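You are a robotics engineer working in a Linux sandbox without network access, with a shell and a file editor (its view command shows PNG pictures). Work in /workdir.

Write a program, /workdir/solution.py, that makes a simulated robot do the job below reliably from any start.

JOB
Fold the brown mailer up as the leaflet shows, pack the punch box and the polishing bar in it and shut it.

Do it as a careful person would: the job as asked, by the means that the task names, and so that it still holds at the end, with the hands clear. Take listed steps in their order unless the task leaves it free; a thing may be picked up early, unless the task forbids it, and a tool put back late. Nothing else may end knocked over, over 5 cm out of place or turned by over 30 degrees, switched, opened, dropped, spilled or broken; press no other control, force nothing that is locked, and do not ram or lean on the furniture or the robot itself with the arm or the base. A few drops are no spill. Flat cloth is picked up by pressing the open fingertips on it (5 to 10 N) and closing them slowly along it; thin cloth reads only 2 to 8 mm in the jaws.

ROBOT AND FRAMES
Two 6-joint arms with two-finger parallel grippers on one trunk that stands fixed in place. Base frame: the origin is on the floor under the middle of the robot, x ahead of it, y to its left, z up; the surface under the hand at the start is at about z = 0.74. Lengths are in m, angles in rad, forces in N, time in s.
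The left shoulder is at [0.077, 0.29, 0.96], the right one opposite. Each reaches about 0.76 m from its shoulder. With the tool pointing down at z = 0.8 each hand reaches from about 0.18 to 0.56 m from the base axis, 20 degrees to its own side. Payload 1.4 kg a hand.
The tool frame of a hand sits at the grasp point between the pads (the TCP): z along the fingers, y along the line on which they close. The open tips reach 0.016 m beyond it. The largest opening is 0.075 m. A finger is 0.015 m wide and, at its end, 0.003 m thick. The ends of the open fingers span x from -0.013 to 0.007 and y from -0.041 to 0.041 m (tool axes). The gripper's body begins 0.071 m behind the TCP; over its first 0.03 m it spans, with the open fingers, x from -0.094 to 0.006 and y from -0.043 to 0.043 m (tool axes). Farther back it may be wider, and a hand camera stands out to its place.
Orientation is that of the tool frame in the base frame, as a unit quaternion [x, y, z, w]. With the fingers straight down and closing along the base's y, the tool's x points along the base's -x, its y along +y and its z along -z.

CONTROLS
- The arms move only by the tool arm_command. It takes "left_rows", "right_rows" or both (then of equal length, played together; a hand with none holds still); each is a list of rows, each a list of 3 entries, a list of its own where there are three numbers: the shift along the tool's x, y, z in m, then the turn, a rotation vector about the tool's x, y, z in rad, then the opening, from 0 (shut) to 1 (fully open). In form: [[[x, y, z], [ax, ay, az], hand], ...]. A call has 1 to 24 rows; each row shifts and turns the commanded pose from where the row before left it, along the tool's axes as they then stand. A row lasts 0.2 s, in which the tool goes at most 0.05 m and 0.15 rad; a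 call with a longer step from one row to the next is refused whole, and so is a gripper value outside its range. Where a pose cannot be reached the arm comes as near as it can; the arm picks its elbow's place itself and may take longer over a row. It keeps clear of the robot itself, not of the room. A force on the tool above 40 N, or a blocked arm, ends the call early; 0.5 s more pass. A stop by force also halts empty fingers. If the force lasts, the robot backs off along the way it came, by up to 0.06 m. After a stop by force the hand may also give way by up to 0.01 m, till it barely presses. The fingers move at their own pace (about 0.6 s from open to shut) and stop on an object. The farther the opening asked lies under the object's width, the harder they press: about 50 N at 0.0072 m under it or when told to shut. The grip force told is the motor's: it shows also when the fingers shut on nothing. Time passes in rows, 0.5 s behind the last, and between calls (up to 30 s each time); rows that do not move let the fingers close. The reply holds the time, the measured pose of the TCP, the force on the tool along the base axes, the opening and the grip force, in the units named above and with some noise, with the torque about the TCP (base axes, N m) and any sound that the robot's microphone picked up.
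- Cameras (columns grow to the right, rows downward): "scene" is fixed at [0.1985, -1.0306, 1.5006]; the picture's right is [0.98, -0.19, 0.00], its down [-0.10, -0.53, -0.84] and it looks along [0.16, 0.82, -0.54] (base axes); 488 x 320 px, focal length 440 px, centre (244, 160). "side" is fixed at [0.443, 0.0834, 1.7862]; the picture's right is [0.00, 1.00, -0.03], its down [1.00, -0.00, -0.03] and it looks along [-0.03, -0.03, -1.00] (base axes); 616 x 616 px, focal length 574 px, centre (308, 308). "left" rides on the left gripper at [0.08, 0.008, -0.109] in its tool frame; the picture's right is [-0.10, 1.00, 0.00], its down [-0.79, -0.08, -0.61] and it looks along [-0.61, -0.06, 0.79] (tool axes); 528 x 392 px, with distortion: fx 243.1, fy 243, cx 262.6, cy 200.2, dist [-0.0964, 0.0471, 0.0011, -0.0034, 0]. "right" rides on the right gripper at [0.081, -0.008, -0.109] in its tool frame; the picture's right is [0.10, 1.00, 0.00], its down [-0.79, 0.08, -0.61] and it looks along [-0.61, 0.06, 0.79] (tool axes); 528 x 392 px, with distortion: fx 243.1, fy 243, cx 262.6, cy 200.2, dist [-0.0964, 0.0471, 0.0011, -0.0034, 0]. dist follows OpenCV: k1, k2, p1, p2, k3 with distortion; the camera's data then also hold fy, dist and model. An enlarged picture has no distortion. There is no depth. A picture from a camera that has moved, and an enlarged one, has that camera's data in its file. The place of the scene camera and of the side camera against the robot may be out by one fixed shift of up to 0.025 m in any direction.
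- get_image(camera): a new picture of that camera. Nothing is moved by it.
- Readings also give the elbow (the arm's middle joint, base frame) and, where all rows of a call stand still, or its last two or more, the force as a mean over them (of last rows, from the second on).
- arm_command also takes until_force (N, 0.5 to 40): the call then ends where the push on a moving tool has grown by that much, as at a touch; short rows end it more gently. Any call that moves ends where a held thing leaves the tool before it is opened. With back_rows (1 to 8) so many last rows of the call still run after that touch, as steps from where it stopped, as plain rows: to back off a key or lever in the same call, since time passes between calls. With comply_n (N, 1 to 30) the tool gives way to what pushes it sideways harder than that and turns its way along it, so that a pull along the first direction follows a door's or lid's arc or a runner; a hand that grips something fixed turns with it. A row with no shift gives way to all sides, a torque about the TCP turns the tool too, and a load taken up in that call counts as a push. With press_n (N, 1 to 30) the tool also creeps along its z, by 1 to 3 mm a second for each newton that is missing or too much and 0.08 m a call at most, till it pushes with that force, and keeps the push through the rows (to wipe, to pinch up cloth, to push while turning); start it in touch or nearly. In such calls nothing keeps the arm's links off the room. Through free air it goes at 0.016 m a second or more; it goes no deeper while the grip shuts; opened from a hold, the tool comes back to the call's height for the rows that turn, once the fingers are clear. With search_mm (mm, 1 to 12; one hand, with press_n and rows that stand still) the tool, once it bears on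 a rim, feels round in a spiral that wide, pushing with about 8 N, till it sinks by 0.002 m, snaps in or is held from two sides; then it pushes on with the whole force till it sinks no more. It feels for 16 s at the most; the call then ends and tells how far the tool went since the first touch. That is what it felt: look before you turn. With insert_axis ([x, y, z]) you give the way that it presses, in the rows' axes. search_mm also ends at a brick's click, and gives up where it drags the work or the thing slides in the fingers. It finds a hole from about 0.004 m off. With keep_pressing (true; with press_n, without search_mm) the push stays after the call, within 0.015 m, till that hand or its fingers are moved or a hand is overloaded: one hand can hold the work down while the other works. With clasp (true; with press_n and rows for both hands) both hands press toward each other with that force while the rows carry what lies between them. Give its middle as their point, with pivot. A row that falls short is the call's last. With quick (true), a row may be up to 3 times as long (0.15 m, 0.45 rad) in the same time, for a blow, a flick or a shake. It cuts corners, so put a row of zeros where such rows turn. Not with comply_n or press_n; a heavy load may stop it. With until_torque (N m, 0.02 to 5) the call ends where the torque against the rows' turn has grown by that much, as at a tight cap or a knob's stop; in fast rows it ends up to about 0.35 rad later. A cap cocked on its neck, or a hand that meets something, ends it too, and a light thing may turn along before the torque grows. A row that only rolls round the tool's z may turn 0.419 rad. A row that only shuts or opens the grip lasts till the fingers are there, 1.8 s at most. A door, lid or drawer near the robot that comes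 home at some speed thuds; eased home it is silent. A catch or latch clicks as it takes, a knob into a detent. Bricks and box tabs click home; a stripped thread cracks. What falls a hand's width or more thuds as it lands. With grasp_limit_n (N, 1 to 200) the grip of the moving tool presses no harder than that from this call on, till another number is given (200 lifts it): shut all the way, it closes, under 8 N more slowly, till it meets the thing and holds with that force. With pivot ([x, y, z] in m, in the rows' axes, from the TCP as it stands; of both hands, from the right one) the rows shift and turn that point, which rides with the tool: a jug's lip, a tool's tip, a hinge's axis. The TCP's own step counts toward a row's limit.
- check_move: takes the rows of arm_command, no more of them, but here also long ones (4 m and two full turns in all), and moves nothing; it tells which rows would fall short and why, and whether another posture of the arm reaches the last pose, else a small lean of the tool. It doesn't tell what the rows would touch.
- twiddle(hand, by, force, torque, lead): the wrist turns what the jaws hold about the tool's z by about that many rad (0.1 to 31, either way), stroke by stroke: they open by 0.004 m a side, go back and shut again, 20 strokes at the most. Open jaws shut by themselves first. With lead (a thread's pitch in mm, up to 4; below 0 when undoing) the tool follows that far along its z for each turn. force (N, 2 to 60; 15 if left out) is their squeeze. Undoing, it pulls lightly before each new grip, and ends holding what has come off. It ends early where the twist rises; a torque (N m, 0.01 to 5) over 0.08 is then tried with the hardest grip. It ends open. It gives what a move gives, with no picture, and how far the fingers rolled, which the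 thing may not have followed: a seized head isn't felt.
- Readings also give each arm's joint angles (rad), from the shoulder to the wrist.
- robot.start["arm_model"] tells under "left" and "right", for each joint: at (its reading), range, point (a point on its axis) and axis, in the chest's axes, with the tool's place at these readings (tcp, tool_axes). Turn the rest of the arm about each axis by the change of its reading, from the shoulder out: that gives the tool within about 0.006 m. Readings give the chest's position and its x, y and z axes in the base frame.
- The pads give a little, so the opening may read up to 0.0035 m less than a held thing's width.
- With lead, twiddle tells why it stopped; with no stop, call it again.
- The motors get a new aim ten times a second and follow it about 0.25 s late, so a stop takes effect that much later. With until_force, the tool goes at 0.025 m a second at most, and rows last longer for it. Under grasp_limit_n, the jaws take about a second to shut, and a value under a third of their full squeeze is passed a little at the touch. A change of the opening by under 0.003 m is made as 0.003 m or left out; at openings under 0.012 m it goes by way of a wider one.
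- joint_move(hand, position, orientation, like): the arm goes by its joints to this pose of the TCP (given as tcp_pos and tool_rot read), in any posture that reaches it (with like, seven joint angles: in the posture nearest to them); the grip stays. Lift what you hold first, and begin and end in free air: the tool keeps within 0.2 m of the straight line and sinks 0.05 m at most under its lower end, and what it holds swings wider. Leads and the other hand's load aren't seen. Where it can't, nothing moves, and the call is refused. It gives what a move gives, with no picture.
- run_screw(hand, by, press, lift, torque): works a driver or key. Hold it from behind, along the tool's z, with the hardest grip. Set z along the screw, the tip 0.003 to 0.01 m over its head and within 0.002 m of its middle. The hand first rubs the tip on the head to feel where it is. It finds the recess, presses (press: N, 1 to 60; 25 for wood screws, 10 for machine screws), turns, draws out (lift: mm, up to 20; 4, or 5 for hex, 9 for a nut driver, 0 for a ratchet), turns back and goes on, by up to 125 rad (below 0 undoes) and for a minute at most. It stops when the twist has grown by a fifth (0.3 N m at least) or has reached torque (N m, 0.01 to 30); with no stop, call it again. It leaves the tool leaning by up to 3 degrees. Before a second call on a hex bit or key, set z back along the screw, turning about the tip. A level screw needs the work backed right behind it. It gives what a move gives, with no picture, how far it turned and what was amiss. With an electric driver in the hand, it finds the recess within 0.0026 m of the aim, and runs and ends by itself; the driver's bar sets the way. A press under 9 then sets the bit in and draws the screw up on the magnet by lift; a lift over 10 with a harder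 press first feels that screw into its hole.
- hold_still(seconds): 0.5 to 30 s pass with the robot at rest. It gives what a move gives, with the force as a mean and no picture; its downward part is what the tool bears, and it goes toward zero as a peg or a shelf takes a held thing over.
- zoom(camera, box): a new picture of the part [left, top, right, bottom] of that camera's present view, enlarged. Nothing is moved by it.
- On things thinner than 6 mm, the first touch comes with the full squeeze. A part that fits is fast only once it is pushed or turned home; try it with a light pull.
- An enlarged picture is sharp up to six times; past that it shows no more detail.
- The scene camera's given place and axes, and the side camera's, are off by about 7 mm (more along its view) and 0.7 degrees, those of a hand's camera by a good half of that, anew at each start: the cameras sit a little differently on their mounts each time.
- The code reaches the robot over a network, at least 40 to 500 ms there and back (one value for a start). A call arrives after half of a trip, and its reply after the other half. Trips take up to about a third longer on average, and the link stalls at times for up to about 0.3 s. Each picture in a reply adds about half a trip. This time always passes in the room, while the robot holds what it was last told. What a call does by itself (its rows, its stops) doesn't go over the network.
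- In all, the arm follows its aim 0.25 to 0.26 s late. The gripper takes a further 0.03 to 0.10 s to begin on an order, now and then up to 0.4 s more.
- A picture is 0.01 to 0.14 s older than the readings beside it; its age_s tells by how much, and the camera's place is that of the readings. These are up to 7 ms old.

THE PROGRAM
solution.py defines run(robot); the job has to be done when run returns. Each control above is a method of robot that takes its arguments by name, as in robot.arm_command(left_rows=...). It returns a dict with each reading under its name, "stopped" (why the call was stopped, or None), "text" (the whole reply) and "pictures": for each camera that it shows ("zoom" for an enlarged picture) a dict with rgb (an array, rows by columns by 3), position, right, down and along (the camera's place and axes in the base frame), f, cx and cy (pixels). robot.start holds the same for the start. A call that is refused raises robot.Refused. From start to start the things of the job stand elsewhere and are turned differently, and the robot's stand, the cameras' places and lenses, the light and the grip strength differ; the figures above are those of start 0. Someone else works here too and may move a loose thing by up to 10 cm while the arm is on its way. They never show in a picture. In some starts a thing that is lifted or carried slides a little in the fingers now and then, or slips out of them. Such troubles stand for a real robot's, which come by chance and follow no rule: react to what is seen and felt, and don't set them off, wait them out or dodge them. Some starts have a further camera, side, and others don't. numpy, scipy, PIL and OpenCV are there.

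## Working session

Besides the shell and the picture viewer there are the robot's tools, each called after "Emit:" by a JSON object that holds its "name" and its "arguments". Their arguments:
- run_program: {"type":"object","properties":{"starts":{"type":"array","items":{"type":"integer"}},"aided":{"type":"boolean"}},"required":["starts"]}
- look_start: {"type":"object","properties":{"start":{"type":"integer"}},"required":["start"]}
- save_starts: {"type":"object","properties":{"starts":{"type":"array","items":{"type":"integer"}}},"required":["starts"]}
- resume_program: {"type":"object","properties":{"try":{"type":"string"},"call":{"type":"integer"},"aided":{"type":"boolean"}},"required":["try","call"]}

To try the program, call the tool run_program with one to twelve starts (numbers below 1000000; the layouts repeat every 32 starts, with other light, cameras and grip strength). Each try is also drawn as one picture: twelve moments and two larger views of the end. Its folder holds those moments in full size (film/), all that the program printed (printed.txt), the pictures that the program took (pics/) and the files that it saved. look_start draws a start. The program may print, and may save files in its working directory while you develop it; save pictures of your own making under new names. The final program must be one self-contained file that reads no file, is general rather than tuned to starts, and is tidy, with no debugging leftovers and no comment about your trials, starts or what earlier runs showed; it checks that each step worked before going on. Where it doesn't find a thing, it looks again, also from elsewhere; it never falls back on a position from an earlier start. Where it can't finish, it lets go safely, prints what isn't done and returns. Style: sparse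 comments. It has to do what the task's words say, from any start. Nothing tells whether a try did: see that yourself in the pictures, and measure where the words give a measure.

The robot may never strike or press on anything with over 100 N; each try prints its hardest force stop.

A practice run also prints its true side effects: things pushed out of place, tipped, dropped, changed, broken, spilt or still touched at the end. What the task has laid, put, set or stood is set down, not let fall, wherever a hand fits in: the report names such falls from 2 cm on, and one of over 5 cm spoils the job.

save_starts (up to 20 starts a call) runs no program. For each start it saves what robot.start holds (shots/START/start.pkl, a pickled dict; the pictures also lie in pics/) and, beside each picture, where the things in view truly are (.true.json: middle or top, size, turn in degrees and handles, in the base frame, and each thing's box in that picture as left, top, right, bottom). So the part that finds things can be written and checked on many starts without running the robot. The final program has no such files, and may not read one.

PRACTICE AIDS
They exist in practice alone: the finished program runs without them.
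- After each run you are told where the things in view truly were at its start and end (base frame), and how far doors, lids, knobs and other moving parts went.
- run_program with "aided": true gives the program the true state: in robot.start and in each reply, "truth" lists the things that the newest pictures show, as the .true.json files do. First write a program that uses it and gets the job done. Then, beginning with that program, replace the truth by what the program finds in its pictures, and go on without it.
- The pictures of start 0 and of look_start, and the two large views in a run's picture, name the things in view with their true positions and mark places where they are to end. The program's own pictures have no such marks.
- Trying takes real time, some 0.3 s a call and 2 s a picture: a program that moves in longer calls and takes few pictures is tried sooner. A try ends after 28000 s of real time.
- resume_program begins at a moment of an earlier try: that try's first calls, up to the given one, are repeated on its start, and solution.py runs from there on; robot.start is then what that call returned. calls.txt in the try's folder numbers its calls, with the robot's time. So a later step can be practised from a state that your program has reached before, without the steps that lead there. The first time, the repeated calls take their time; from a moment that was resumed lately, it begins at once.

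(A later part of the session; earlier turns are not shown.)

```bash
cd /workdir && cat src/a_*.py src/b_*.py
```

```text
"""Folds the brown mailer up, packs the punch box and the polishing bar in it and shuts it.

Base-frame lengths are in m. Places on the mailer and finger gaps are in mm, creases and yaws in degrees.
"""
import itertools
import re
from dataclasses import dataclass, replace
from functools import partial

import cv2
import numpy as np
from scipy.optimize import least_squares, minimize
from scipy.sparse.csgraph import dijkstra
from scipy.spatial.distance import cdist
from scipy.spatial.transform import Rotation


class Trouble(Exception):
    """A step could not be carried through."""


# ---------------------------------------------------------------- geometry

def vec(*values):
    return np.array(values, float)


def norm(v):
    return np.linalg.norm(v, axis=-1)


def unit(v):
    return v / np.maximum(norm(v), 1e-12)[..., None]


def sin(degrees):
    return np.sin(np.radians(degrees))


def cos(degrees):
    return np.cos(np.radians(degrees))


def wrap(degrees, period=360):
    return (degrees + period / 2) % period - period / 2


def rot(vector):
    return Rotation.from_rotvec(vector).as_matrix()


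def rotvec(matrix):
    return Rotation.from_matrix(matrix).as_rotvec()


def about(axis, degrees):
    return rot(axis * np.radians(degrees))


def axes_of(x, z):
    return np.stack([x, np.cross(z, x), z], -1)


AHEAD, LEFT, UP = np.eye(3)
ZERO = np.zeros(3)
DOWN = np.diag([-1., 1., -1.])
TABLE = .74


def box_distance(points, boxes):
    """Signed distance from each point to the nearest of the boxes (axes, middle, half size)."""
    axes, middle, half = (np.array(part) for part in zip(*boxes))
    local = points.reshape(-1, 3) @ axes - middle[:, None] @ axes
    out = np.abs(local) - half[:, None]
    return (norm(np.maximum(out, 0)) + np.minimum(out.max(-1), 0)).min(0).reshape(points.shape[:-1])


def upright_box(low, high):
    return np.eye(3), (vec(*low) + high) / 2, (vec(*high) - low) / 2


def in_polygon(outline, points):
    a, b = outline[:, None], np.roll(outline, -1, 0)[:, None]
    rise = b[..., 1] - a[..., 1]
    cut = a[..., 0] + (points[:, 1] - a[..., 1]) * (b[..., 0] - a[..., 0]) / np.where(rise == 0, 1, rise)
    return (((a[..., 1] > points[:, 1]) != (b[..., 1] > points[:, 1])) & (points[:, 0] < cut)).sum(0) % 2 == 1


def apart(balls, others):
    """Distance from each ball (x, y, z, radius) to the nearest of the others."""
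    gaps = cdist(balls[..., :3].reshape(-1, 3), others[:, :3]) - others[:, 3]
    return gaps.min(1).reshape(balls.shape[:-1]) - balls[..., 3]


def shaded(eye, points, balls):
    """Which points are hidden from the eye by the balls."""
    ray, to = unit(points - eye), balls[:, :3] - eye
    along = ray @ to.T
    hit = (to * to).sum(1) - along ** 2 < balls[:, 3] ** 2
    return (hit & (along > 0) & (along - balls[:, 3] < norm(points - eye)[:, None])).any(1)


# ---------------------------------------------------------------- the mailer

def cut_blank():
    """name: (parent, hinge point, hinge axis, outline) for each panel of the flat blank."""
    def both(half):
        return half + [(-u, v) for u, v in half[::-1]]

    ear = [(75, 50), (114, 50), (117.5, 53.5), (117.5, 87.7), (93.5, 102.5), (75, 103.5)]
    panels = {
        'floor': (None, (0, 0), (0, 0), both([(78, -47.5), (78, 47.5)])),
        'front': ('floor', (0, -47.5), (-1, 0),
                  both([(5.5, -96.8), (9.5, -100.8), (11, -106.3), (75, -106.3), (75, -47.5)])),
        'back': ('floor', (0, 47.5), (1, 0), both([(75, 47.5), (75, 106.5)])),
        'lid': ('back', (0, 106.5), (1, 0), both([(67, 106.5), (67, 198)])),
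        'tuck': ('lid', (0, 198), (1, 0), both([(62, 198), (62, 229.5), (59.3, 239.5), (52, 246.8), (42, 249.5)]))}
    for end, sign in (('R', 1), ('L', -1)):
        for name, parent, hinge, outline in (
                ('front_ear', 'front', 75, [(u, -v) for u, v in ear]),
                ('back_ear', 'back', 75, ear),
                ('outer', 'floor', 78, [(78, -48.6), (137.3, -48.6), (137.3, 48.6), (78, 48.6)]),
                ('top', 'outer' + end, 137.3, [(137.3, -44.3), (144.2, -44.3), (144.2, 44.3), (137.3, 44.3)]),
                ('inner', 'top' + end, 144.2, [(144.2, -44.3), (200.7, -41.5), (200.7, 41.5), (144.2, 44.3)]),
                ('wing', 'lid', 67, [(67, 107.5), (84.5, 112), (101, 125), (116.3, 146.5), (116.3, 172.5), (67, 190)])):
            panels[name + end] = (parent, (sign * hinge, 0), (0, -sign), [(sign * u, v) for u, v in outline])
    for name, (parent, point, axis, outline) in panels.items():
        outline = vec(*outline) / 1e3
        if cv2.contourArea(outline.astype('f4'), True) < 0:
            outline = outline[::-1]
        panels[name] = (parent, vec(*point, 0) / 1e3, vec(*axis, 0), outline)
    return panels


PANELS = cut_blank()
NAMES = list(PANELS)
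PARENT = [NAMES.index(panel[0] or 'floor') for panel in PANELS.values()]
HINGE_POINT, HINGE_AXIS = (np.array([panel[k] for panel in PANELS.values()]) for k in (1, 2))
OUTLINE = [panel[3] for panel in PANELS.values()]
HALF_CARD = .0015


def carried_panels():
    """carried[i, j] tells whether panel j moves with the hinge of panel i."""
    carried = np.eye(len(NAMES), dtype=bool)
    for j in range(1, len(NAMES)):
        carried[:, j] |= carried[:, PARENT[j]]
    return carried


def cut_edges(step=.005):
    """Panel, place and outward normal of points along the blank's cut edges."""
    rows = []
    for i, outline in enumerate(OUTLINE):
        for a, b in zip(outline, np.roll(outline, -1, 0)):
            count, along = max(1, round(norm(b - a) / step)), unit(b - a)
            points = a + (b - a) * ((np.arange(count) + .5) / count)[:, None]
            out = vec(along[1], -along[0])
            joined = np.any([in_polygon(other, points + out * .0004) for other in OUTLINE], 0)
            tab = (np.abs(points[:, 0]) > .2) & (np.abs(points[:, 1]) < .012)
            rows += [(i, *point, 0, *out, 0) for point in points[~joined & ~tab]]
    rows = np.array(rows)
    return rows[:, 0].astype(int), rows[:, 1:4], rows[:, 4:]


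CARRIED = carried_panels()
EDGE_PANEL, EDGE_POINT, EDGE_OUT = cut_edges()


class Mailer:
    """The floor's place (x, y, yaw) and the 16 creases (0 flat, 90 folded), as a hand of one side sees them.

    Places on it are given in the flat blank: w toward that side, v toward the lid, z to the inside.
    """

    def __init__(self, state, side=-1, rock=0, lift=0):
        self.state, self.side = np.array(state, float), side
        self.pose = self.state[:3]
        turns = rot(HINGE_AXIS * np.radians(np.r_[0, self.state[3:]])[:, None])
        flat = about(UP, self.pose[2])
        axes = [about(flat[:, 0], rock) @ flat]
        keel = vec(0, -.0475 * np.sign(rock), 0)
        origins = [vec(*self.pose[:2], TABLE + HALF_CARD + lift / 1e3) + (flat - axes[0]) @ keel]
        for i in range(1, len(NAMES)):
            parent = PARENT[i]
            axes.append(axes[parent] @ turns[i])
            origins.append(origins[parent] + (axes[parent] - axes[i]) @ HINGE_POINT[i])
        self.axes, self.origins = np.array(axes), np.array(origins)

    def index(self, panel):
        return NAMES.index(panel if panel in PANELS else panel + ('L' if self.side > 0 else 'R'))

    def __getitem__(self, panel):
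        return self.state[2 + self.index(panel)]

    def of(self, hand):
        return Mailer(self.state, hand.side)

    def to(self, pose=None, rock=0, lift=0, **creases):
        state = self.state.copy()
        state[:3] = self.pose if pose is None else pose
        for panel, angle in creases.items():
            state[2 + self.index(panel)] = angle
        return Mailer(state, self.side, rock, lift)

    def toward(self, pose, part):
        step = vec(*pose) - self.pose
        return self.pose + vec(*step[:2], wrap(step[2])) * part

    def dir(self, w, v, z, panel='floor'):
        return self.axes[self.index(panel)] @ vec(-self.side * w, v, z)

    def at(self, w, v, z, panel='floor'):
        return self.origins[self.index(panel)] + self.dir(w, v, z, panel) / 1e3

    def grip(self, panel, w, v, heading, camera, force=None):
        """A pinch on a panel: the fingers point along the heading in its plane, the camera to either side."""
        z = self.dir(cos(heading), sin(heading), 0, panel)
        x = self.dir(sin(heading), -cos(heading), 0, panel) * camera
        return Way(self.at(w, v, 0, panel), axes_of(x, z), force=force)

    def corners(self):
        return np.vstack([origin + outline @ axes[:, :2].T
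                          for axes, origin, outline in zip(self.axes, self.origins, OUTLINE)])

    def boxes(self):
        return [(axes, origin + axes[:, :2] @ (outline.max(0) + outline.min(0)) / 2,
                 vec(*np.ptp(outline, axis=0) / 2, HALF_CARD))
                for axes, origin, outline in zip(self.axes, self.origins, OUTLINE)]

    def sight(self, eye, points, own):
        """Which points have a panel other than their own in front of them, and which have one behind."""
        covered, backed = np.zeros((2, len(points)), bool)
        length = norm(points - eye)
        for i, outline in enumerate(OUTLINE):
            start, ray = (eye - self.origins[i]) @ self.axes[i], (points - eye) @ self.axes[i]
            part = (np.sign(start[2]) * HALF_CARD - start[2]) / np.where(ray[:, 2] == 0, 1e-9, ray[:, 2])
            hit = (part > 0) & (own != i) & in_polygon(outline, start[:2] + part[:, None] * ray[:, :2])
            nearer = (1 - part) * length > .002
            covered |= hit & nearer
            backed |= hit & ~nearer
        return covered, backed


def flat_blank(pose):
    return Mailer([*pose] + [0] * 16)
```

```bash
cd /workdir && cat src/c_*.py src/d_*.py
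```

```text
# ---------------------------------------------------------------- the arms

Q_LOW = vec(-2.583, -1.536, .39, -1.536, .035, -2.059)
Q_HIGH = vec(3.019, 2.059, 3.054, 1.536, 3.107, 2.059)
UPPER_ARM, FOREARM, ELBOW_BEND, WRIST = .264, .2522, .2402, .074
WRIST_TO_TCP, TCP_TO_TIP = vec(.0438, 0, .1665), vec(0, 0, .016)
STIFFNESS, FRICTION = vec(80, 80, 80, 10, 10, 10), vec(.3, .55, .55, .06, .05, .05)
GIVE = vec(0, .018, .013, .084, .105, 0)
CAMERA_MOUNT = {1: (vec(.080, .008, -.1093), rot(np.radians([-28.45, -31.38, 91.8]))),
                -1: (vec(.080, -.008, -.1086), rot(np.radians([-30.58, -27.72, 81.1])))}
OPEN = 75
FINGER_BALLS = vec((1.5, 1.5, 11, 5), (0, 2, 2, 7), (-10, 2, 1, 6), (-1, 3, -11, 8), (-19, 3, -11, 8), (-2, 6, -27, 10),
                   (-19, 5, -27, 10), (-34, 4, -28, 8), (-4, 9, -45, 12), (-28, 8, -45, 12), (-54, 6, -45, 10),
                   (-78, 6, -54, 10)) / 1e3
BODY_BALLS = vec(*[(x, y, -80, 24) for x in (-74, -44, -14) for y in (-23, 0, 23)],
                 *[(-43, 0, z, 33) for z in (-115, -150, -185)],
                 (15, 0, -122, 13), (42, 0, -122, 13), (86, -10, -122, 24), (86, 10, -122, 24)) / 1e3


def mount_point(side):
    return vec(.06, .3 * side, .96)


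def forward(side, q):
    """TCP, tool axes and the arm's joint places; q may be a stack of postures."""
    q = np.asarray(q)[..., None]
    yaw = -side * q[..., 0, :]
    out, across = AHEAD * np.cos(yaw) + LEFT * np.sin(yaw), LEFT * np.cos(yaw) - AHEAD * np.sin(yaw)

    def link(pitch):
        return out * np.sin(pitch) + UP * np.cos(pitch)

    pitch = q[..., 1:4, :].sum(-2)
    shoulder = mount_point(side) + .02 * out
    elbow = shoulder + UPPER_ARM * link(q[..., 1, :])
    cuff = elbow + FOREARM * link(q[..., 1, :] + q[..., 2, :] - ELBOW_BEND)
    wrist = cuff + WRIST * link(pitch)
    axes = (np.stack([link(pitch + np.pi / 2), across, link(pitch)], -1)
            @ rot(-side * (q[..., 4, :] - np.pi / 2) * AHEAD) @ rot(-side * q[..., 5, :] * UP))
    return wrist + axes @ WRIST_TO_TCP, axes, (shoulder, elbow, cuff, wrist, across)


def inverse(side, tcp, axes):
    """The posture for a TCP pose, or None beyond the arm's length."""
    wrist = tcp - axes @ WRIST_TO_TCP - mount_point(side)
    yaw = np.arctan2(wrist[1], wrist[0])
    out, across, z = vec(np.cos(yaw), np.sin(yaw), 0), vec(-np.sin(yaw), np.cos(yaw), 0), axes[:, 2]
    pitch = np.arctan2(z @ out, z[2]) % (2 * np.pi)
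    reach, height = wrist @ out - .02 - WRIST * np.sin(pitch), wrist[2] - WRIST * np.cos(pitch)
    fold = (reach ** 2 + height ** 2 - UPPER_ARM ** 2 - FOREARM ** 2) / (2 * UPPER_ARM * FOREARM)
    if abs(fold) > 1:
        return None
    elbow = np.arccos(fold)
    lift = np.arctan2(reach, height) - np.arctan2(FOREARM * np.sin(elbow), UPPER_ARM + FOREARM * fold)
    x = out * np.cos(pitch) - UP * np.sin(pitch)
    return vec(-side * yaw, lift, elbow + ELBOW_BEND, pitch - lift - elbow - ELBOW_BEND,
               np.pi / 2 + side * np.arcsin(np.clip(z @ across, -1, 1)),
               -side * np.arctan2(axes[:, 0] @ np.cross(z, x), axes[:, 0] @ x))


def sag(q):
    """How far the joints give under the arm's weight, beyond their readings."""
    lift, elbow, cuff, wrist = (q[..., k] for k in (1, 2, 3, 4))
    pitch = lift + elbow + cuff
    hand = (WRIST + .05 * np.sin(wrist)) * np.sin(pitch)
    forearm = hand + FOREARM * np.sin(lift + elbow - ELBOW_BEND)
    levers = [0 * lift, forearm + UPPER_ARM * np.sin(lift), forearm, hand, -.05 * np.cos(wrist) * np.cos(pitch), 0 * lift]
    return np.stack(levers, -1) * GIVE


def joint_room(q):
    return -1 if q is None else min((q - Q_LOW).min(), (Q_HIGH - q).min())


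def tip_corner(axes, normal, gap=0):
    """From the middle of the fingertips to their corner that first meets a face with this normal."""
    x, y, _ = np.clip(normal @ axes / .08, -1, 1)
    return axes @ vec(1.5 - 5.5 * x, -(gap / 2 + 3) * y, 0) / 1e3


@dataclass
class Way:
    """A waypoint: fingertips, tool axes, finger gap and the force to exert. None keeps what was."""
    tip: np.ndarray = None
    axes: np.ndarray = None
    gap: float = None
    force: np.ndarray = None

    def shifted(self, by):
        return replace(self, tip=self.tip + by)


class Hand:
    """One arm: its calibration, the waypoint it is sent to and the rows that wait to be played."""

    def __init__(self, name, side, reading):
        self.name, self.side = name, side
        self.errors = np.zeros(18)
        self.load = np.zeros((0, 4))
        self.read(reading)
        self.restart(min(OPEN, self.opening))

    def read(self, reading):
        self.tcp = vec(*reading[self.name + '_tcp_pos']), Rotation.from_quat(reading[self.name + '_tool_rot']).as_matrix()
        self.measured = inverse(self.side, *self.tcp)
        self.opening = reading[self.name + '_opening'] * 1e3

    def restart(self, gap):
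        self.command, self.sent = self.tcp, (Way(*self.tool(self.measured), gap, ZERO), self.measured, np.zeros(6))
        self.cancel()

    def calibrate(self, errors):
        self.errors = errors
        self.sent = replace(self.way, **dict(zip(('tip', 'axes'), self.tool(self.q)))), self.q, self.slack
        self.cancel()

    def cancel(self):
        self.way, self.q, self.slack, self.rows = *self.sent, []

    def tool(self, q, errors=None):
        """True fingertips and tool axes. The errors: joint zeros, shift and turn of the arm and of its camera."""
        errors = self.errors if errors is None else errors
        tcp, axes, _ = forward(self.side, q + errors[:6] + sag(q))
        tilt, base = rot(errors[9:12]), mount_point(self.side)
        return base + errors[6:9] + (tcp + axes @ TCP_TO_TIP - base) @ tilt.T, tilt @ axes

    def posture(self, tip, axes):
        tilt, base = rot(self.errors[9:12]), mount_point(self.side)
        q = inverse(self.side, base + (tip - axes @ TCP_TO_TIP - base - self.errors[6:9]) @ tilt, tilt.T @ axes)
        return None if q is None else q - self.errors[:6] - sag(q - self.errors[:6])

    def camera(self, q, errors=None):
        errors = self.errors if errors is None else errors
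        tip, axes = self.tool(q, errors)
        place, turn = CAMERA_MOUNT[self.side]
        return tip + axes @ (place + errors[12:15] - TCP_TO_TIP), axes @ rot(errors[15:]) @ turn

    def aim(self, azimuth, lean, roll=0):
        """Tool axes: the fingers lean by so much toward an azimuth, counted from ahead toward the other side."""
        return about(UP, -self.side * azimuth) @ about(LEFT, -lean) @ DOWN @ about(UP, -self.side * roll)

    def balls(self, q, gap=None):
        """Balls (x, y, z, radius) that fill the hand, its load and the arm; q may be a stack."""
        finger = FINGER_BALLS + vec(0, (self.way.gap if gap is None else gap) / 2e3, 0, 0)
        local = np.vstack([finger, finger * vec(1, -1, 1, 1), self.load, BODY_BALLS])
        tip, axes = self.tool(q)
        places = tip[..., None, :] + (local[:, :3] - TCP_TO_TIP) @ np.swapaxes(axes, -1, -2)
        shoulder, elbow, cuff, wrist, across = forward(self.side, q + self.errors[:6])[2]
        motor = np.cross(unit(wrist - cuff), across)
        knee = elbow + .057 * np.cross(unit(cuff - elbow), across)
        arm = [(wrist + k * motor, .038) for k in (.04, .065, .088)] + [((wrist + cuff) / 2, .034)]
        arm += [(cuff + (knee - cuff) * k, .046) for k in np.linspace(0, 1, 7)]
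        arm += [(elbow + (shoulder - elbow) * k, .05) for k in np.linspace(0, 1, 5)]
        places = np.concatenate([places, np.stack([place for place, _ in arm], -2)], -2)
        radii = np.broadcast_to(np.r_[local[:, 3], [radius for _, radius in arm]], places.shape[:-1])
        return np.concatenate([places, radii[..., None]], -1)

    def jacobian(self, q):
        tips = self.tool(q + np.vstack([np.zeros(6), np.eye(6) * 1e-5]))[0]
        return (tips[1:] - tips[0]).T / 1e-5

    def lag(self):
        """How far the fingertips are from their waypoint."""
        return self.tool(self.measured)[0] - self.way.tip

    def add(self, way):
        """Queues one row. The joints are springs, so the command leads by the force and by their friction."""
        q = self.posture(way.tip, way.axes)
        if joint_room(q) < 0:
            raise Trouble(f'the {self.name} arm cannot reach')
        self.slack = np.clip(self.slack + (q - self.q) / .004, -1, 1)
        lead = (way.force @ self.jacobian(q) + .8 * FRICTION * self.slack) / STIFFNESS
        self.rows.append((*forward(self.side, np.clip(q + lead, Q_LOW, Q_HIGH))[:2], way))
        self.q, self.way = q, way

    def line(self, *ways, step=.03):
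        for way in ways:
            a = self.way
            b = replace(a, **{key: value for key, value in vars(way).items() if value is not None})
            turn = rotvec(a.axes.T @ b.axes)
            count = int(np.ceil(max(1, norm(b.tip - a.tip) / step, norm(turn) / .09, norm(b.force - a.force) / 3.5) - 1e-6))
            for k in np.arange(1, count + 1) / count:
                self.add(Way(a.tip + (b.tip - a.tip) * k, a.axes @ rot(turn * k), b.gap, a.force + (b.force - a.force) * k))

    def pause(self, rows, **change):
        self.line(*[Way(**change)] * rows)

    def shift(self, by, step=.03):
        self.line(Way(force=ZERO), Way(self.way.tip + by), step=step)

    def withdraw(self, distance, gap=None):
        self.line(Way(gap=gap, force=ZERO))
        self.pause(2)
        self.shift(-distance * self.way.axes[:, 2])

    def swing(self, q, gap):
        """Goes to a posture in a straight line of the joints."""
        start = self.q
        tips, axes = self.tool(np.linspace(start, q, 21))
        turns = norm(rotvec(np.swapaxes(axes[:-1], 1, 2) @ axes[1:]))
        count = int(20 * max(norm(np.diff(tips, axis=0)).max() / .04, turns.max() / .125, np.abs(q - start).max() / 2.6)) + 1
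        for tip, axes in zip(*self.tool(np.linspace(start, q, count + 1)[1:])):
            self.add(Way(tip, axes, gap, ZERO))

# ---------------------------------------------------------------- seeing

CELL = .004
PLAN = np.stack([*np.meshgrid(np.arange(0, .9, CELL), np.arange(-.62, .62, CELL), indexing='ij')], -1)
PLAN = np.dstack([PLAN, np.full(PLAN.shape[:2], TABLE)])


class View:
    """A picture with its camera. doubt tells how far that camera may be out (m, rad)."""

    def __init__(self, picture):
        self.rgb = picture['rgb'].astype('f4')
        self.size = vec(*self.rgb.shape[1::-1])
        self.eye = vec(*picture['position'])
        self.axes = Rotation.from_matrix(np.stack([picture[key] for key in ('right', 'down', 'along')], 1)).as_matrix()
        self.focal = vec(picture['f'], picture.get('fy', picture['f']))
        self.centre = vec(picture['cx'], picture['cy']) - .5
        self.distortion = picture.get('dist', np.zeros(5))
        self.doubt, self.balls = (0, 0), np.zeros((0, 4))
        self.agreed = self.share = 0

    def blind(self, balls):
        """Notes the balls of the arms that can stand in this camera's way, slightly grown."""
        balls = np.c_[(balls[:, :3] - self.eye) @ self.axes, balls[:, 3] + .004]
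        self.balls = balls[norm(balls[:, :3]) > balls[:, 3] + .035]

    def pixel(self, local):
        k1, k2, p1, p2, _ = self.distortion
        x, y = (local[..., k] / np.maximum(local[..., 2], 1e-3) for k in (0, 1))
        r = np.minimum(x * x + y * y, 4)
        gain = 1 + k1 * r + k2 * r * r
        return self.centre + self.focal * np.stack([x * gain + 2 * p1 * x * y + p2 * (r + 2 * x * x),
                                                    y * gain + p1 * (r + 2 * y * y) + 2 * p2 * x * y], -1)

    def project(self, points):
        return self.pixel((points - self.eye) @ self.axes)

    def shows(self, points):
        local = (points.reshape(-1, 3) - self.eye) @ self.axes
        pixels = self.pixel(local)
        shown = ((pixels > 2) & (pixels < self.size - 3)).all(1)
        shown[shown] = ~shaded(ZERO, local[shown], self.balls)
        return shown.reshape(points.shape[:-1])

    def nudge(self, twist):
        self.eye, self.axes = self.eye + twist[:3], rot(twist[3:]) @ self.axes

    def table_colour(self, points):
        """The colour at those of the table's points that are least brown, or None if too few are in view."""
        colours = sample(self.rgb, self.project(points[None]))[0][self.shows(points)]
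        colours = colours[colours.min(1) > 25]
        if len(colours) < 40:
            return None
        warmth = colours[:, 0] / colours[:, 2]
        return np.median(colours[warmth <= np.percentile(warmth, 30) * 1.05], 0)

    def balance(self, table):
        """Scales the colours so that the table is grey 1; the card then stands out as red less blue."""
        self.rgb, self.glare = self.rgb / table, 255 / table.max()
        red, blue = self.rgb[..., 0], self.rgb[..., 2]
        self.warmth = red - blue
        self.card = np.clip((self.warmth / (red + blue + .15) - .13) / .06, -1, 1)


def sample(image, pixels):
    pixels = np.clip(pixels, -9, 9999).astype('f4')
    return cv2.remap(image, pixels[..., 0], pixels[..., 1], cv2.INTER_LINEAR, borderMode=cv2.BORDER_REPLICATE)


def best_match(plan, template, step, middle, span):
    """Pose and score of a template's best fit to a plan of the table, within a span round a middle."""
    size = len(template)
    padded = cv2.copyMakeBorder(plan.astype('f4'), *[size // 2] * 4, cv2.BORDER_CONSTANT)
    allowed = (np.abs(PLAN[..., :2] - middle) < span).all(-1).astype('u1')
    matches = []
    for yaw in range(-180, 180, step):
        turned = cv2.warpAffine(template.astype('f4'), cv2.getRotationMatrix2D((size // 2,) * 2, yaw, 1), (size, size))
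        _, score, _, (column, row) = cv2.minMaxLoc(cv2.matchTemplate(padded, turned, cv2.TM_CCORR), allowed)
        matches.append((vec(*PLAN[row, column, :2], yaw), score))
    return max(matches, key=lambda match: match[1])


def find_blank(views):
    """Rough pose of the flat blank and how well it fits (1 at best)."""
    shape = np.zeros((135, 135), 'u1')
    for outline in OUTLINE:
        cv2.fillPoly(shape, [np.round((outline[:, ::-1] / CELL + 67) * 16).astype('i4')], 1, shift=4)
    ring = cv2.dilate(shape, cv2.getStructuringElement(cv2.MORPH_ELLIPSE, (19, 19))) - shape
    shown = [view.shows(PLAN) for view in views]
    card = sum(sample(view.card, view.project(PLAN)) * part for view, part in zip(views, shown)) / np.maximum(sum(shown), 1)
    return best_match(card, (shape / shape.sum() - ring / ring.sum()) / 2, 5, (.45, 0), (.25, .36))


ITEM_HALF = {'punch box': vec(.0525, .018, .0085), 'polishing bar': vec(.0475, .018, .0085)}


def item_box(name, pose):
    return about(UP, pose[2]), vec(*pose[:2], TABLE + ITEM_HALF[name][2]), ITEM_HALF[name]


def coloured(name, points):
    """Which points of an item are blue or green rather than under its white label."""
    if name == 'punch box':
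        return (points[..., 1] > .007) | (points[..., 2] < ITEM_HALF[name][2])
    return np.abs(points[..., 0]) > .0275


def tint_of(view, name):
    channel = 2 if name == 'punch box' else 1
    tint = (view.rgb[..., channel] - np.delete(view.rgb, channel, 2).max(2)) / (view.rgb[..., channel] + .15)
    return np.clip((tint - .15) / .1, -1, 1)


def shown_inside(view, mailer):
    """Those points of a level grid inside the folded mailer that are in view."""
    points = np.array([mailer.at(w, v, 25) for w in range(-60, 61, 6) for v in range(-39, 40, 6)])
    return points[view.shows(points) & ~mailer.sight(view.eye, points, -1)[0]]


def tinted_area(view, name, mailer):
    points = shown_inside(view, mailer)
    return len(points) and (sample(tint_of(view, name), view.project(points[None])) > 0).sum() * .006 ** 2


def find_item(view, name, middle, span):
    """Pose of an item on the table, and how well it fits (1 at best)."""
    half, tint = ITEM_HALF[name], tint_of(view, name)
    lighter = np.clip((view.glare - 1) / 2, .02, .15)
    white = cv2.dilate(np.clip((view.rgb.min(2) - 1) / lighter - 1, -1, 1), np.ones((3, 3)))
    looks = np.dstack([tint, np.minimum(-tint, (white + .4) / 1.4)]).astype('f4')

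    def weights(points, counted):
        kinds = np.stack([coloured(name, points), ~coloured(name, points)], -1) * counted[..., None]
        return kinds / kinds.reshape(-1, 2).sum(0) / 2

    cells = np.dstack([*np.mgrid[-15:16, -15:16] * CELL, np.full((31, 31), half[2])])
    top = PLAN + UP * 2 * half[2]
    plan = sample(looks, view.project(top)) * view.shows(top)[..., None]
    first, _ = best_match(plan, weights(cells, (np.abs(cells) <= half).all(-1)), 15, middle, span)

    grid = np.stack(np.meshgrid(*[np.linspace(-1, 1, n) for n in (53, 19, 7)]), -1).reshape(-1, 3)
    normals = np.trunc(grid)
    on_face = np.abs(normals).sum(1) == 1
    points, normals = grid[on_face] * half, normals[on_face]

    def misfit(x):
        axes, centre, _ = item_box(name, x * (.01, .01, 10))
        world = centre + points @ axes.T
        facing = np.maximum((normals @ axes.T) @ unit(view.eye - centre), 0)
        seen = sample(looks, view.project(world[None]))[0] * view.shows(world)[:, None]
        return -(seen * weights(points, facing * ((normals[:, 2] > 0) | coloured(name, points)))).sum()

    starts = [(first + (0, 0, flip)) / (.01, .01, 10) for flip in (0, 180)]
    best = min((minimize(misfit, x, method='Nelder-Mead', options={'initial_simplex': x + np.eye(4, 3) - .25, 'xatol': .02,
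                                                                    'fatol': .002}) for x in starts), key=lambda fit: fit.fun)
    return best.x * (.01, .01, 10), -best.fun


def shown_edges(view, mailer, chosen=slice(None)):
    """Cut edges at which the card gives way to something less brown: panel, place, outward and along directions."""
    panel = EDGE_PANEL[chosen]
    axes = mailer.axes[panel]
    points = mailer.origins[panel] + np.einsum('nij,nj->ni', axes, EDGE_POINT[chosen])
    out, normal = np.einsum('nij,nj->ni', axes, EDGE_OUT[chosen]), axes[:, :, 2]
    ray = unit(view.eye - points)
    facing, cut = (ray * normal).sum(1), (ray * out).sum(1)
    points = points + normal * (np.sign(facing) * HALF_CARD)[:, None]
    keep = (np.abs(facing) > .12) & view.shows(points)
    covered, backed = mailer.sight(view.eye, points[keep] + out[keep] * .002, panel[keep])
    keep[keep] = ~covered & (~backed | (cut[keep] > .3))
    return panel[keep], points[keep], out[keep], np.cross(normal, out)[keep]


def measure_edges(view, points, out, along, reach):
    """For each edge point: the direction in which the picture places it, the offset found (m) and its contrast."""
    across = unit(np.cross(view.eye - points, along))
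    across *= np.sign((across * out).sum(1))[:, None]
    grain = norm(view.eye - points) / view.focal[0]
    step = np.maximum(reach / 10, grain / 2)[:, None]
    offsets = step * np.arange(-13, 14)
    lines = points[:, None] + across[:, None] * offsets[..., None]
    profile = sum(sample(view.warmth, view.project(lines + along[:, None] * k)) for k in (-.0017, 0, .0017)) / 3
    fall = (profile[:, :-4] + profile[:, 1:-3] - profile[:, 3:-1] - profile[:, 4:]) / 2
    rows = np.arange(len(points))
    peak = 1 + np.argmax((fall * np.exp(-.5 * (np.arange(-11, 12) / 8) ** 2))[:, 1:-1], 1)
    before, top, after = (fall[rows, peak + k] for k in (-1, 0, 1))
    fine = np.clip((after - before) / np.maximum(2 * (2 * top - before - after), 1e-6), -.5, .5)
    return across, (peak - 11 + fine) * step[:, 0], top, np.maximum(reach / 5, grain * .6)


def fit_edges(views, mailer, doubt, reaches):
    """Fits the mailer, within the doubt of each of its numbers, and the cameras to the edges in the pictures.

    Returns the mailer and, for each panel, how many edge points were in view and how many were found in place.
    """
    scale = np.r_[doubt, np.ravel([np.repeat(view.doubt, 3) for view in views])]
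    first, moved = mailer.state, np.zeros(len(scale))
    for reach in reaches:
        pivots = mailer.origins + np.einsum('nij,nj->ni', mailer.axes, HINGE_POINT)
        spins = np.einsum('nij,nj->ni', mailer.axes, np.vstack([UP, HINGE_AXIS[1:]])) * np.radians(1)
        blocks = []
        for k, view in enumerate(views):
            panel, points, out, along = shown_edges(view, mailer)
            if not len(panel):
                continue
            across, offset, contrast, noise = measure_edges(view, points, out, along, reach)
            slope = np.zeros((len(panel), len(scale)))
            slope[:, :2] = across[:, :2]
            slope[:, 2:19] = (np.cross(spins, points[:, None] - pivots) * across[:, None]).sum(-1) * CARRIED.T[panel]
            slope[:, 19 + 6 * k:25 + 6 * k] = -np.hstack([across, np.cross(points - view.eye, across)])
            blocks.append((slope / noise[:, None], offset / noise, contrast > .1, panel, np.full(len(panel), k)))
        if not blocks:
            return mailer, np.zeros((2, len(NAMES)))
        slope, offset, found, panel, source = (np.concatenate(part) for part in zip(*blocks))
        scaled, change = slope * scale, np.zeros(len(scale))
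        for width in (3, 2, 1.5, 1, 1):
            weight = .3 * found / (1 + ((offset - scaled @ change) / width) ** 2) ** 2
            change = np.linalg.solve(np.eye(len(scale)) + (scaled.T * weight) @ scaled, scaled.T @ (weight * offset) - moved)
        moved += change
        mailer = Mailer(first + (moved * scale)[:19], mailer.side)
        for k, view in enumerate(views):
            view.nudge((change * scale)[19 + 6 * k:25 + 6 * k])
    placed = found & (np.abs(offset - scaled @ change) < 1.5)
    for k, view in enumerate(views):
        part = slope[:, 19 + 6 * k:25 + 6 * k]
        view.information, view.agreed = (part.T * weight) @ part, (placed & (source == k)).sum()
        view.share = view.agreed / max(1, (source == k).sum())
    return mailer, np.array([np.bincount(panel, counted, len(NAMES)) for counted in (None, placed)])


def track(views, mailer, worked):
    return fit_edges(views, mailer, np.r_[.004, .004, 2, [5] * 16], (.012, .008, .005, .003, .003))[0]


def register(view, pose):
    """Finds where the camera of a view is, given the pose of the flat blank. Tells whether that worked."""
    blank = flat_blank(pose)
    _, points, out, _ = shown_edges(view, blank)
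    if len(points) < 70:
        return False
    sides = (np.stack([points - out * .007, points + out * .007]) - view.eye) @ view.axes
    distance = norm(blank.origins[0] - view.eye)
    shifts = np.arange(-8, 9) * .006 / distance
    turns = np.array(list(itertools.product(shifts, shifts, np.radians([-6, -3, 0, 3, 6]))))
    inside, outside = (sample(view.card, view.pixel(side @ rot(turns))).mean(1) for side in sides)
    view.axes = view.axes @ rot(turns[np.argmax(inside - outside)])
    view.doubt = .015, .03
    fit_edges([view], blank, np.zeros(19), (.016, .012, .008, .005, .003, .003))
    return view.agreed > 70 and view.share > .6


def carried(eye, axes, start, end):
    turn = about(UP, end[2] - start[2])
    return vec(*end[:2], 0) + turn @ (eye - vec(*start[:2], 0)), turn @ axes


def fingertips(errors=np.zeros(18)):
    return [vec(*[(x, sign * (OPEN / 2 + y), z) for x, z, thick in ((7, 16, 2.6), (-4, 16, 2.6), (7, -8, 6), (-25, -8, 6))
                  for y in (0, thick)]) / 1e3 - errors[12:15] for sign in (-1, 1)]


def find_fingertips(hand, view):
    """Pixels of the two open fingertips in a hand's own picture; NaN where one does not stand out."""
    bright = cv2.resize(view.rgb.max(2), None, fx=4, fy=4, interpolation=cv2.INTER_LINEAR)
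    place, turn = CAMERA_MOUNT[hand.side]
    found, kernel = [], np.ones((13, 13), 'u1')
    for corners in fingertips():
        pixels = view.pixel((corners - place) @ turn)
        u, v = np.round((pixels[0] + .5) * 4).astype(int)
        shape = np.zeros((104, 120), 'u1')
        outline = np.round(((pixels + .5) * 4 - .5 - (u - 60, v - 24)) * 16).astype('i4')
        cv2.fillConvexPoly(shape, cv2.convexHull(outline), 1, shift=4)
        inner, outer = shape - cv2.erode(shape, kernel), cv2.dilate(shape, kernel) - shape
        window = bright[v - 124:v + 180, u - 160:u + 160]
        window = np.clip((window - np.percentile(window, 4) - .15) / .85, 0, 1).astype('f4')
        match = cv2.matchTemplate(window, (outer / outer.sum() - inner / inner.sum()).astype('f4'), cv2.TM_CCORR)
        _, score, _, at = cv2.minMaxLoc(match)
        found.append(pixels[0] + (vec(*at) - 100) / 4 if score > .4 else vec(np.nan, np.nan))
    return np.array(found)


ERROR_DOUBT = np.r_[np.radians([.6, .8, .8, 2.5, 1.8, 3]), .005, .003, .003, np.radians([.5, .7, .4]),
                    .005, .003, .005, np.radians([.4] * 3)]


def solve_errors(hands, shots, pose):
    """Arm errors and the blank's pose that explain registered hand views; also each view's misfit."""
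    floor = np.diag(np.r_[[.0004] * 3, np.radians([.12] * 3)] ** 2)
    whiten = [np.linalg.inv(np.linalg.cholesky(np.linalg.inv(view.information + np.eye(6)) + floor)) for _, _, view in shots]
    tips = [np.nanmedian([view.tips for owner, _, view in shots if owner is hand], 0) for hand in hands]

    def misfit(x):
        errors = dict(zip(hands, x[3:].reshape(2, 18) * ERROR_DOUBT))
        out = []
        for (hand, q, view), white in zip(shots, whiten):
            eye, axes = carried(*hand.camera(q, errors[hand]), pose + x[:3] * (.01, .01, 1), pose)
            out.append(white @ np.r_[eye - view.eye, rotvec(axes @ view.axes.T)])
        for hand, seen in zip(hands, tips):
            place, turn = CAMERA_MOUNT[hand.side]
            lens = next(view for owner, _, view in shots if owner is hand)
            local = (np.array(fingertips(errors[hand]))[:, 0] - place) @ rot(errors[hand][15:]) @ turn
            out.append(np.nan_to_num(lens.pixel(local) - seen).ravel() / .4)
        return np.concatenate(out + [x[3:] / 3, x[:3] / 10]) * np.r_[[1] * (6 * len(shots) + 8), [3] * 39]

    result = least_squares(misfit, np.zeros(39), loss='soft_l1', f_scale=2, xtol=1e-5, ftol=1e-6)
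    misfits = np.sqrt((result.fun[:6 * len(shots)].reshape(-1, 6) ** 2).mean(1))
    return result.x[3:].reshape(2, 18) * ERROR_DOUBT, pose + result.x[:3] * (.01, .01, 1), misfits


def find_table_edge(views, mailer, way, span, across):
    """Where the grey top ends along a direction, within a span: the line at which the views turn another colour."""
    steps = np.arange(*span, .002)
    points = steps[:, None, None] * way + np.arange(*across, .008)[:, None] * (1 - np.abs(way) - UP) + UP * TABLE
    bare = box_distance(points, mailer.boxes()) > .015
    total, count = np.zeros((2, len(steps) - 4))
    for view in views:
        colour, shown = sample(view.rgb, view.project(points)), view.shows(points) & bare
        unlike = np.minimum(np.ptp(colour, axis=-1) / colour.sum(-1).clip(.1) * 12, 1) + (colour.max(-1) < .5)
        both = shown[:-4] & shown[4:]
        total += ((unlike[4:] - unlike[:-4]) * both).sum(1)
        count += both.sum(1)
    change = total / (count + 30)
    return steps[4 + np.argmax(change >= min(.35, change.max() * .9))]
```

```bash
cd /workdir && cat src/e_*.py src/f_*.py
```

```text
# ---------------------------------------------------------------- the robot

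FIXTURES = [upright_box((-1, -2, 0), (2, 2, TABLE)),
            upright_box((-.2, -.34, .8), (.185, .34, .875)),
            upright_box((-.2, -.06, .8), (.06, .06, 2))]
JOINT_LEVER = vec(.45, .45, .3, .25, .22, .15)
MARGIN = .016


class Rig:
    """Moves the two arms round what is known to be in the way."""

    def __init__(self, robot):
        self.robot = robot
        self.hands = self.left, self.right = Hand('left', 1, robot.start), Hand('right', -1, robot.start)
        self.mailer = self.edge = self.holder = None
        self.items, self.widths = {}, {hand: .31 for hand in self.hands}
        self.random = np.random.default_rng(0)

    def other(self, hand):
        return self.right if hand is self.left else self.left

    def go(self, **options):
        """Plays the queued rows of both hands together. Tells whether something clicked."""
        moving, count = [hand for hand in self.hands if hand.rows], max(len(hand.rows) for hand in self.hands)
        goals = {hand: hand.rows or [(*hand.command, hand.way)] for hand in self.hands}
        goals = {hand: rows + rows[-1:] * (count - len(rows)) for hand, rows in goals.items()}
        rows, steps, clicked = {hand.name + '_rows': [] for hand in moving}, [], False
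        for step in range(count):
            aims = [goals[hand][step] for hand in moving]
            moves = [(tcp - hand.command[0], rotvec(hand.command[1].T @ axes)) for hand, (tcp, axes, _) in zip(moving, aims)]
            parts = int(max(max(norm(shift) / .049, norm(turn) / .148) for shift, turn in moves)) + 1
            steps += [step] * parts
            for hand, (shift, turn), (tcp, axes, way) in zip(moving, moves, aims):
                for k in range(parts):
                    local = shift @ hand.command[1] @ rot(turn * k / parts) / parts
                    rows[hand.name + '_rows'].append([local.tolist(), (turn / parts).tolist(), min(1., way.gap / OPEN)])
                hand.command = tcp, axes
        for hand in moving:
            hand.sent, hand.rows = (hand.way, hand.q, hand.slack), []
        for start in range(0, len(steps), 24):
            reply = self.robot.arm_command(**{key: part[start:start + 24] for key, part in rows.items()}, **options)
            # A flap that folds away between the jaws reads as a lost hold; the move is then taken up again.
            lost = re.search(r'row (\d+).*left the tool', reply['stopped'] or '')
            if lost and not any(len(hand.load) for hand in self.hands):
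                for hand in self.hands:
                    hand.read(reply)
                    hand.command, hand.rows = hand.tcp, goals[hand][steps[start:][:int(lost[1])][-1]:]
                return self.go(**options)
            clicked |= self.take(reply)
        return clicked

    def take(self, reply):
        for hand in self.hands:
            hand.read(reply)
        reason = reply['stopped'] or next((str(text) for key, text in reply.items() if 'out of reach' in key), None)
        if reason:
            for hand in self.hands:
                hand.restart(hand.way.gap)
            raise Trouble(reason)
        return 'click' in str(reply.get('heard'))

    def braced(self, hand):
        """Plays the hand's rows while the other hand leans against their push."""
        other, share = self.other(hand), vec(.8, .8, 0)
        force = other.way.force + hand.sent[0].force * share
        for _, _, way in hand.rows:
            other.add(replace(other.way, force=force - way.force * share))
        self.go()

    def settle(self, hand):
        """Plays the queued rows, then makes up for what a dragged load has held the hand back."""
        self.go()
        goal = hand.way.tip
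        for _ in range(2):
            short = (goal - hand.way.tip - hand.lag()) * (1, 1, 0)
            if norm(short) > .005 and self.ease(hand, hand.way.shifted(short)) > 0:
                hand.line(hand.way.shifted(short), Way(), step=.008)
                self.go()
        hand.line(Way(goal), step=.012)

    def wait(self, seconds):
        self.go()
        self.take(self.robot.hold_still(seconds=seconds))

    def leaflet(self):
        """x beyond which the leaflet may stand."""
        return max(.625, (self.edge or 0) + .39)

    def room(self):
        slant = about(LEFT, 25)
        return FIXTURES + [upright_box((.3, self.widths[self.left] + .09, 0), (2, 2, .82)),
                           upright_box((.2, -2, 0), (2, -self.widths[self.right] - .08, .79)),
                           (slant, vec(self.leaflet(), 0, TABLE) + slant[:, 0] * .5, vec(.5, 2, 2))]

    def obstacles(self):
        items = [item_box(name, pose) for name, pose in self.items.items()]
        return self.room() + items + (self.mailer.boxes() if self.mailer else [])

    def ease(self, hand, *ways):
        """How much room the joints have at the worst of these waypoints; below 0 if one cannot be taken."""
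        postures = [hand.posture(way.tip, way.axes) for way in ways]
        least = min(map(joint_room, postures))
        if least < 0:
            return -1
        balls = hand.balls(np.array(postures), 0)[:, 2 * len(FINGER_BALLS) + len(hand.load):]
        return least - .03 if (box_distance(balls[..., :3], self.room()) > balls[..., 3]).all() else -1

    def clearance(self, hand, balls):
        """How far each ball of this arm is from the room's things and from the other arm."""
        other = self.other(hand)
        return np.minimum(box_distance(balls[..., :3], self.obstacles()) - balls[..., 3], apart(balls, other.balls(other.q)))

    def route(self, hand, goal, gap):
        """Postures that lead to the goal: the shortest free way through a map that is checked only where needed."""
        ends = hand.balls(np.array([hand.q, goal]), gap)
        given = self.clearance(hand, ends) - .003

        def free(a, b, margin):
            balls = hand.balls(np.linspace(a, b, int(np.abs(b - a) @ JOINT_LEVER / .025) + 3), gap)
            eased = given[:, None] + .25 * norm(balls[..., :3] - ends[:, None, :, :3])
            return (self.clearance(hand, balls) >= np.minimum(margin, eased.min(0))).all()

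        if free(hand.q, goal, MARGIN):
            return [goal]
        nodes = [hand.q, goal, hand.posture(vec(.33, .3 * hand.side, .97), hand.aim(50, 15))]
        for tip, axes in zip(*hand.tool(np.array(nodes[:2]))):
            for way in (UP, -axes[:, 2], LEFT * hand.side, unit(UP + LEFT * hand.side)):
                nodes += [hand.posture(tip + way * length, axes) for length in (.04, .1)]
        for margin, more in ((MARGIN, 30), (MARGIN * .7, 50), (MARGIN * .4, 80)):
            for blend in self.random.dirichlet((1, 1, .5), more):
                nodes.append(blend @ np.array(nodes[:3]) + self.random.normal(0, .07, 6) / JOINT_LEVER * .7)
            nodes = nodes[:2] + [q for q in nodes[2:] if joint_room(q) > .03 and free(q, q, margin)]
            cost = cdist(*[np.array(nodes) * JOINT_LEVER] * 2) + .02
            checked = set()
            for _ in range(400):
                before = dijkstra(cost, indices=1, return_predecessors=True)[1]
                if before[0] < 0:
                    break
                path = [0]
                while path[-1] != 1:
                    path.append(before[path[-1]])
                for a, b in zip(path, path[1:]):
                    if (a, b) not in checked and not free(nodes[a], nodes[b], margin):
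                        cost[a, b] = cost[b, a] = np.inf
                        break
                    checked.add((a, b))
                else:
                    return [nodes[k] for k in path[1:]]
        raise Trouble(f'the {hand.name} arm finds no free way')

    def travel(self, hand, way, room=.06):
        """Queues a free way to a waypoint; an idle other hand makes room. The fingers close early and open late."""
        goal = hand.posture(way.tip, way.axes)
        if joint_room(goal) < 0:
            raise Trouble(f'the {hand.name} arm cannot reach')
        other = self.other(hand)
        if other.way.gap == OPEN and apart(hand.balls(goal, way.gap), other.balls(other.q)).min() < room:
            self.go()
            self.retire(other)
        start = len(hand.rows)
        for q in self.route(hand, goal, way.gap):
            hand.swing(q, min(way.gap, hand.way.gap))
        for _, _, passed in hand.rows[start:][-4:]:
            passed.gap = way.gap

    def visit(self, hand, q):
        self.travel(hand, Way(*hand.tool(q), OPEN), 0)
        hand.pause(1)
        self.go()

    def retire(self, *hands):
        for hand in hands:
            self.travel(hand, Way(vec(.31, .3 * hand.side, .98), hand.aim(55, 32), OPEN), -1)
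            self.go()


# ---------------------------------------------------------------- looking

BENCH = PLAN[::3, ::3].reshape(-1, 3)
BENCH = BENCH[(np.abs(BENCH[:, 1]) < .33) & (BENCH[:, 0] < .63)]


class Scout(Rig):
    """Takes pictures and keeps up with where the mailer and the items are."""

    def __init__(self, robot):
        super().__init__(robot)
        self.lenses = {name: View(picture) for name, picture in robot.start['pictures'].items()}
        self.fixed = [name for name in self.lenses if name not in ('left', 'right')]
        self.greys, self.views = {}, []

    def lens(self, camera, postures):
        """A camera as it stands with the arms in these postures."""
        lens = self.lenses[camera]
        for hand, q in zip(self.hands, postures):
            if hand.name == camera:
                lens.eye, lens.axes = hand.camera(q)
        lens.blind(np.vstack([hand.balls(q, hand.opening if q is hand.measured else OPEN) for hand, q in zip(self.hands, postures)]))
        return lens

    def picture(self, camera, points=None):
        """A view from a camera, enlarged round the given points."""
        lens = self.lens(camera, [hand.measured for hand in self.hands])
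        pixels = vec(ZERO[:2], lens.size) if points is None else lens.project(points).clip(0, lens.size)
        part = max(((np.ptp(pixels, axis=0) + lens.size * .08) / lens.size).max(), 1 / 6)
        if part > .84:
            view = View(self.robot.get_image(camera=camera)['pictures'][camera])
        else:
            corner = ((pixels.min(0) + pixels.max(0) - lens.size * part) / 2).clip(0, lens.size * (1 - part))
            box = np.r_[corner, corner + lens.size * part].astype(int).tolist()
            view = View(self.robot.zoom(camera=camera, box=box)['pictures']['zoom'])
        view.camera, view.eye, view.axes, view.balls = camera, lens.eye, lens.axes, lens.balls
        view.doubt = (.0005, .0003) if camera in self.fixed else (.0007, .002)
        bare = BENCH[BENCH[:, 0] > (self.edge or .4) + .02]
        if self.mailer:
            bare = bare[(box_distance(bare, self.mailer.boxes()) > .025) & ~self.mailer.sight(view.eye, bare, -1)[0]]
        if (grey := view.table_colour(bare)) is not None:
            self.greys[camera] = grey
        view.balance(self.greys.get(camera, np.full(3, 128, 'f4')))
        return view

    def viewpoints(self, hand, target, count, distances):
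        """Random free postures from which the hand's camera looks down at the target, past its fingers."""
        place, found = CAMERA_MOUNT[hand.side][0], []
        for _ in range(count * 60):
            axes = hand.aim(*self.random.uniform((-10, 0, -60), (115, 55, 110)))
            sight = axes @ vec(-sin(20), 0, cos(20))
            q = hand.posture(target - sight * self.random.uniform(*distances) - axes @ (place - TCP_TO_TIP), axes)
            if sight[2] < -sin(33) and joint_room(q) > .1 and self.clearance(hand, hand.balls(q, OPEN)).min() > .025:
                found.append(q)
                if len(found) == count:
                    break
        return found

    def lens_with(self, camera, hand, q):
        return self.lens(camera, [q if each is hand else each.measured for each in self.hands])

    def scan(self, hand, points, wanted):
        """A view of as many of the wanted points of the table as may be; those shown are then wanted less."""
        targets = self.random.choice(points, 8, p=wanted / wanted.sum())
        options = [q for target in targets for q in self.viewpoints(hand, target, 3, (.3, .42))]
        self.visit(hand, max(options, key=lambda q: self.lens_with(hand.name, hand, q).shows(points) @ wanted, default=hand.q))
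        view = self.picture(hand.name)
        wanted[view.shows(points)] *= .2
        return view

    def survey(self):
        """Finds the flat blank, calibrates arms and cameras on it, then finds the table's edge and the items."""
        self.mailer = None
        self.retire(*self.hands)
        wide = [self.picture(camera) for camera in self.lenses]
        wanted = np.ones(len(BENCH))
        for hand in self.hands * 3:
            pose, score = find_blank(wide)
            if score > .6:
                break
            wide.append(self.scan(hand, BENCH, wanted))
            self.retire(hand)
        self.mailer = flat_blank(pose)
        shots, stills = self.tour()
        good = [shot for shot in shots if register(shot[2], pose)]
        for _ in range(2):
            if min(sum(owner is hand for owner, _, _ in good) for hand in self.hands) < 4:
                raise Trouble('the blank is not where it seemed to be')
            errors, found, misfits = solve_errors(self.hands, good, pose)
            for hand, q, view in shots:
                view.eye, view.axes = hand.camera(q, errors[self.hands.index(hand)])
            pose, good = found, [shot for shot in shots if register(shot[2], found)]
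        if np.percentile(misfits, 80) > 3:
            raise Trouble('the views of the blank disagree')
        for hand, each in zip(self.hands, errors):
            hand.calibrate(each)
        self.mailer = flat_blank(pose)
        self.fixed = [view.camera for view in stills if register(view, pose)]
        for view in stills + wide:
            source = next((still for still in stills if still.camera == view.camera), None)
            if source:
                self.lenses[view.camera].eye, self.lenses[view.camera].axes = view.eye, view.axes = source.eye, source.axes
        views = [view for view in wide if view.camera in self.fixed] + [view for _, _, view in good]
        self.edge = -find_table_edge(views, self.mailer, -AHEAD, (-.46, -.15), (-.3, .3))
        self.widths = {hand: find_table_edge(views, self.mailer, LEFT * hand.side, (.26, .58), (self.edge + .02, .7))
                       for hand in self.hands}
        for name in ITEM_HALF:
            self.locate(name, views)

    def tour(self):
        """Views of the blank by each hand from varied postures, and the least hidden one by each fixed camera."""
        stops, shots, stills = {}, [], {}
        for hand in self.hands:
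            postures, chosen = self.viewpoints(hand, self.mailer.at(0, 50, 0), 60, (.2, .33)), []
            while postures and len(chosen) < 9:
                chosen.append(max(postures, key=lambda q: norm(np.array(chosen + [hand.q]) - q).min()))
            stops[hand] = chosen
        for hand, count in ((self.left, 5), (self.right, 9), (self.left, 4)):
            for _ in range(min(count, len(stops[hand])) + 1):
                for camera in self.fixed:
                    shown = len(shown_edges(self.lens(camera, [each.measured for each in self.hands]), self.mailer)[0])
                    if shown > stills.get(camera, (0,))[0] * 1.2:
                        stills[camera] = shown, self.picture(camera, self.mailer.corners())
                if count and stops[hand]:
                    self.visit(hand, stops[hand].pop(np.argmin(np.abs(np.array(stops[hand]) - hand.q).max(1))))
                    view = self.picture(hand.name)
                    view.tips = find_fingertips(hand, view)
                    shots.append((hand, hand.measured, view))
                    count -= 1
            self.retire(hand)
        return shots, [view for _, view in stills.values()]

    def locate(self, name, views=()):
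        """Finds an item on the table: in the given views, else in new ones, first where it was last."""
        low, high = vec(self.edge, -self.widths[self.right]), vec(self.leaflet(), self.widths[self.left])
        last = self.items.get(name, (.4, .3 if name == 'punch box' else -.3))[:2]
        points = PLAN[::4, ::4].reshape(-1, 3)
        points = points[((points[:, :2] > low) & (points[:, :2] < high)).all(1)]
        wanted = 1 / (norm(points[:, :2] - last) + .06) ** 3
        for attempt in range(8):
            finds = [find_item(view, name, (low + high) / 2, (high - low) / 2) for view in views]
            pose, score = max(finds, key=lambda find: find[1], default=(None, 0))
            if score > .5:
                self.items[name] = pose
                return
            idle = [hand for hand in self.hands if hand is not self.holder]
            hand = max(idle, key=lambda hand: wanted @ (points[:, 1] * hand.side > 0))
            views = [self.scan(hand, points, wanted)] + [self.picture(camera) for camera in self.fixed[:attempt]]
        raise Trouble(f'the {name} is nowhere to be seen')

    def vantage(self, hand, worked):
        """A posture from which the hand sees much of the mailer, the worked panels most, and hides little."""
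        weights = np.array([1 if name in worked else .2 for name in NAMES])

        def worth(q):
            lenses = [self.lens_with(camera, hand, q) for camera in [hand.name] + self.fixed]
            seen = [np.bincount(shown_edges(lens, self.mailer)[0], minlength=len(NAMES)) for lens in lenses]
            if 'floor' in worked:
                seen[0][0] = len(shown_inside(lenses[0], self.mailer))
            return (np.sqrt(seen[0]) + np.sqrt(sum(seen))) @ weights - np.abs(q - hand.q) @ JOINT_LEVER * 5

        target = self.mailer.corners().mean(0)
        return max(self.viewpoints(hand, target, 24, (.27, .4)), key=worth, default=hand.q)

    def look(self, worked=(), moving=True):
        """Updates the mailer from new pictures. The creases of the worked panels may stand anywhere."""
        for _ in range(4):
            for hand in self.hands:
                if moving and hand is not self.holder:
                    self.visit(hand, self.vantage(hand, worked))
            cameras = [hand.name for hand in self.hands] + self.fixed
            self.views = [self.picture(camera, self.mailer.corners()) for camera in cameras]
            if mailer := track(self.views, self.mailer, worked):
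                self.mailer = mailer
                return
            moving = True
        raise Trouble('the mailer cannot be made out')
```

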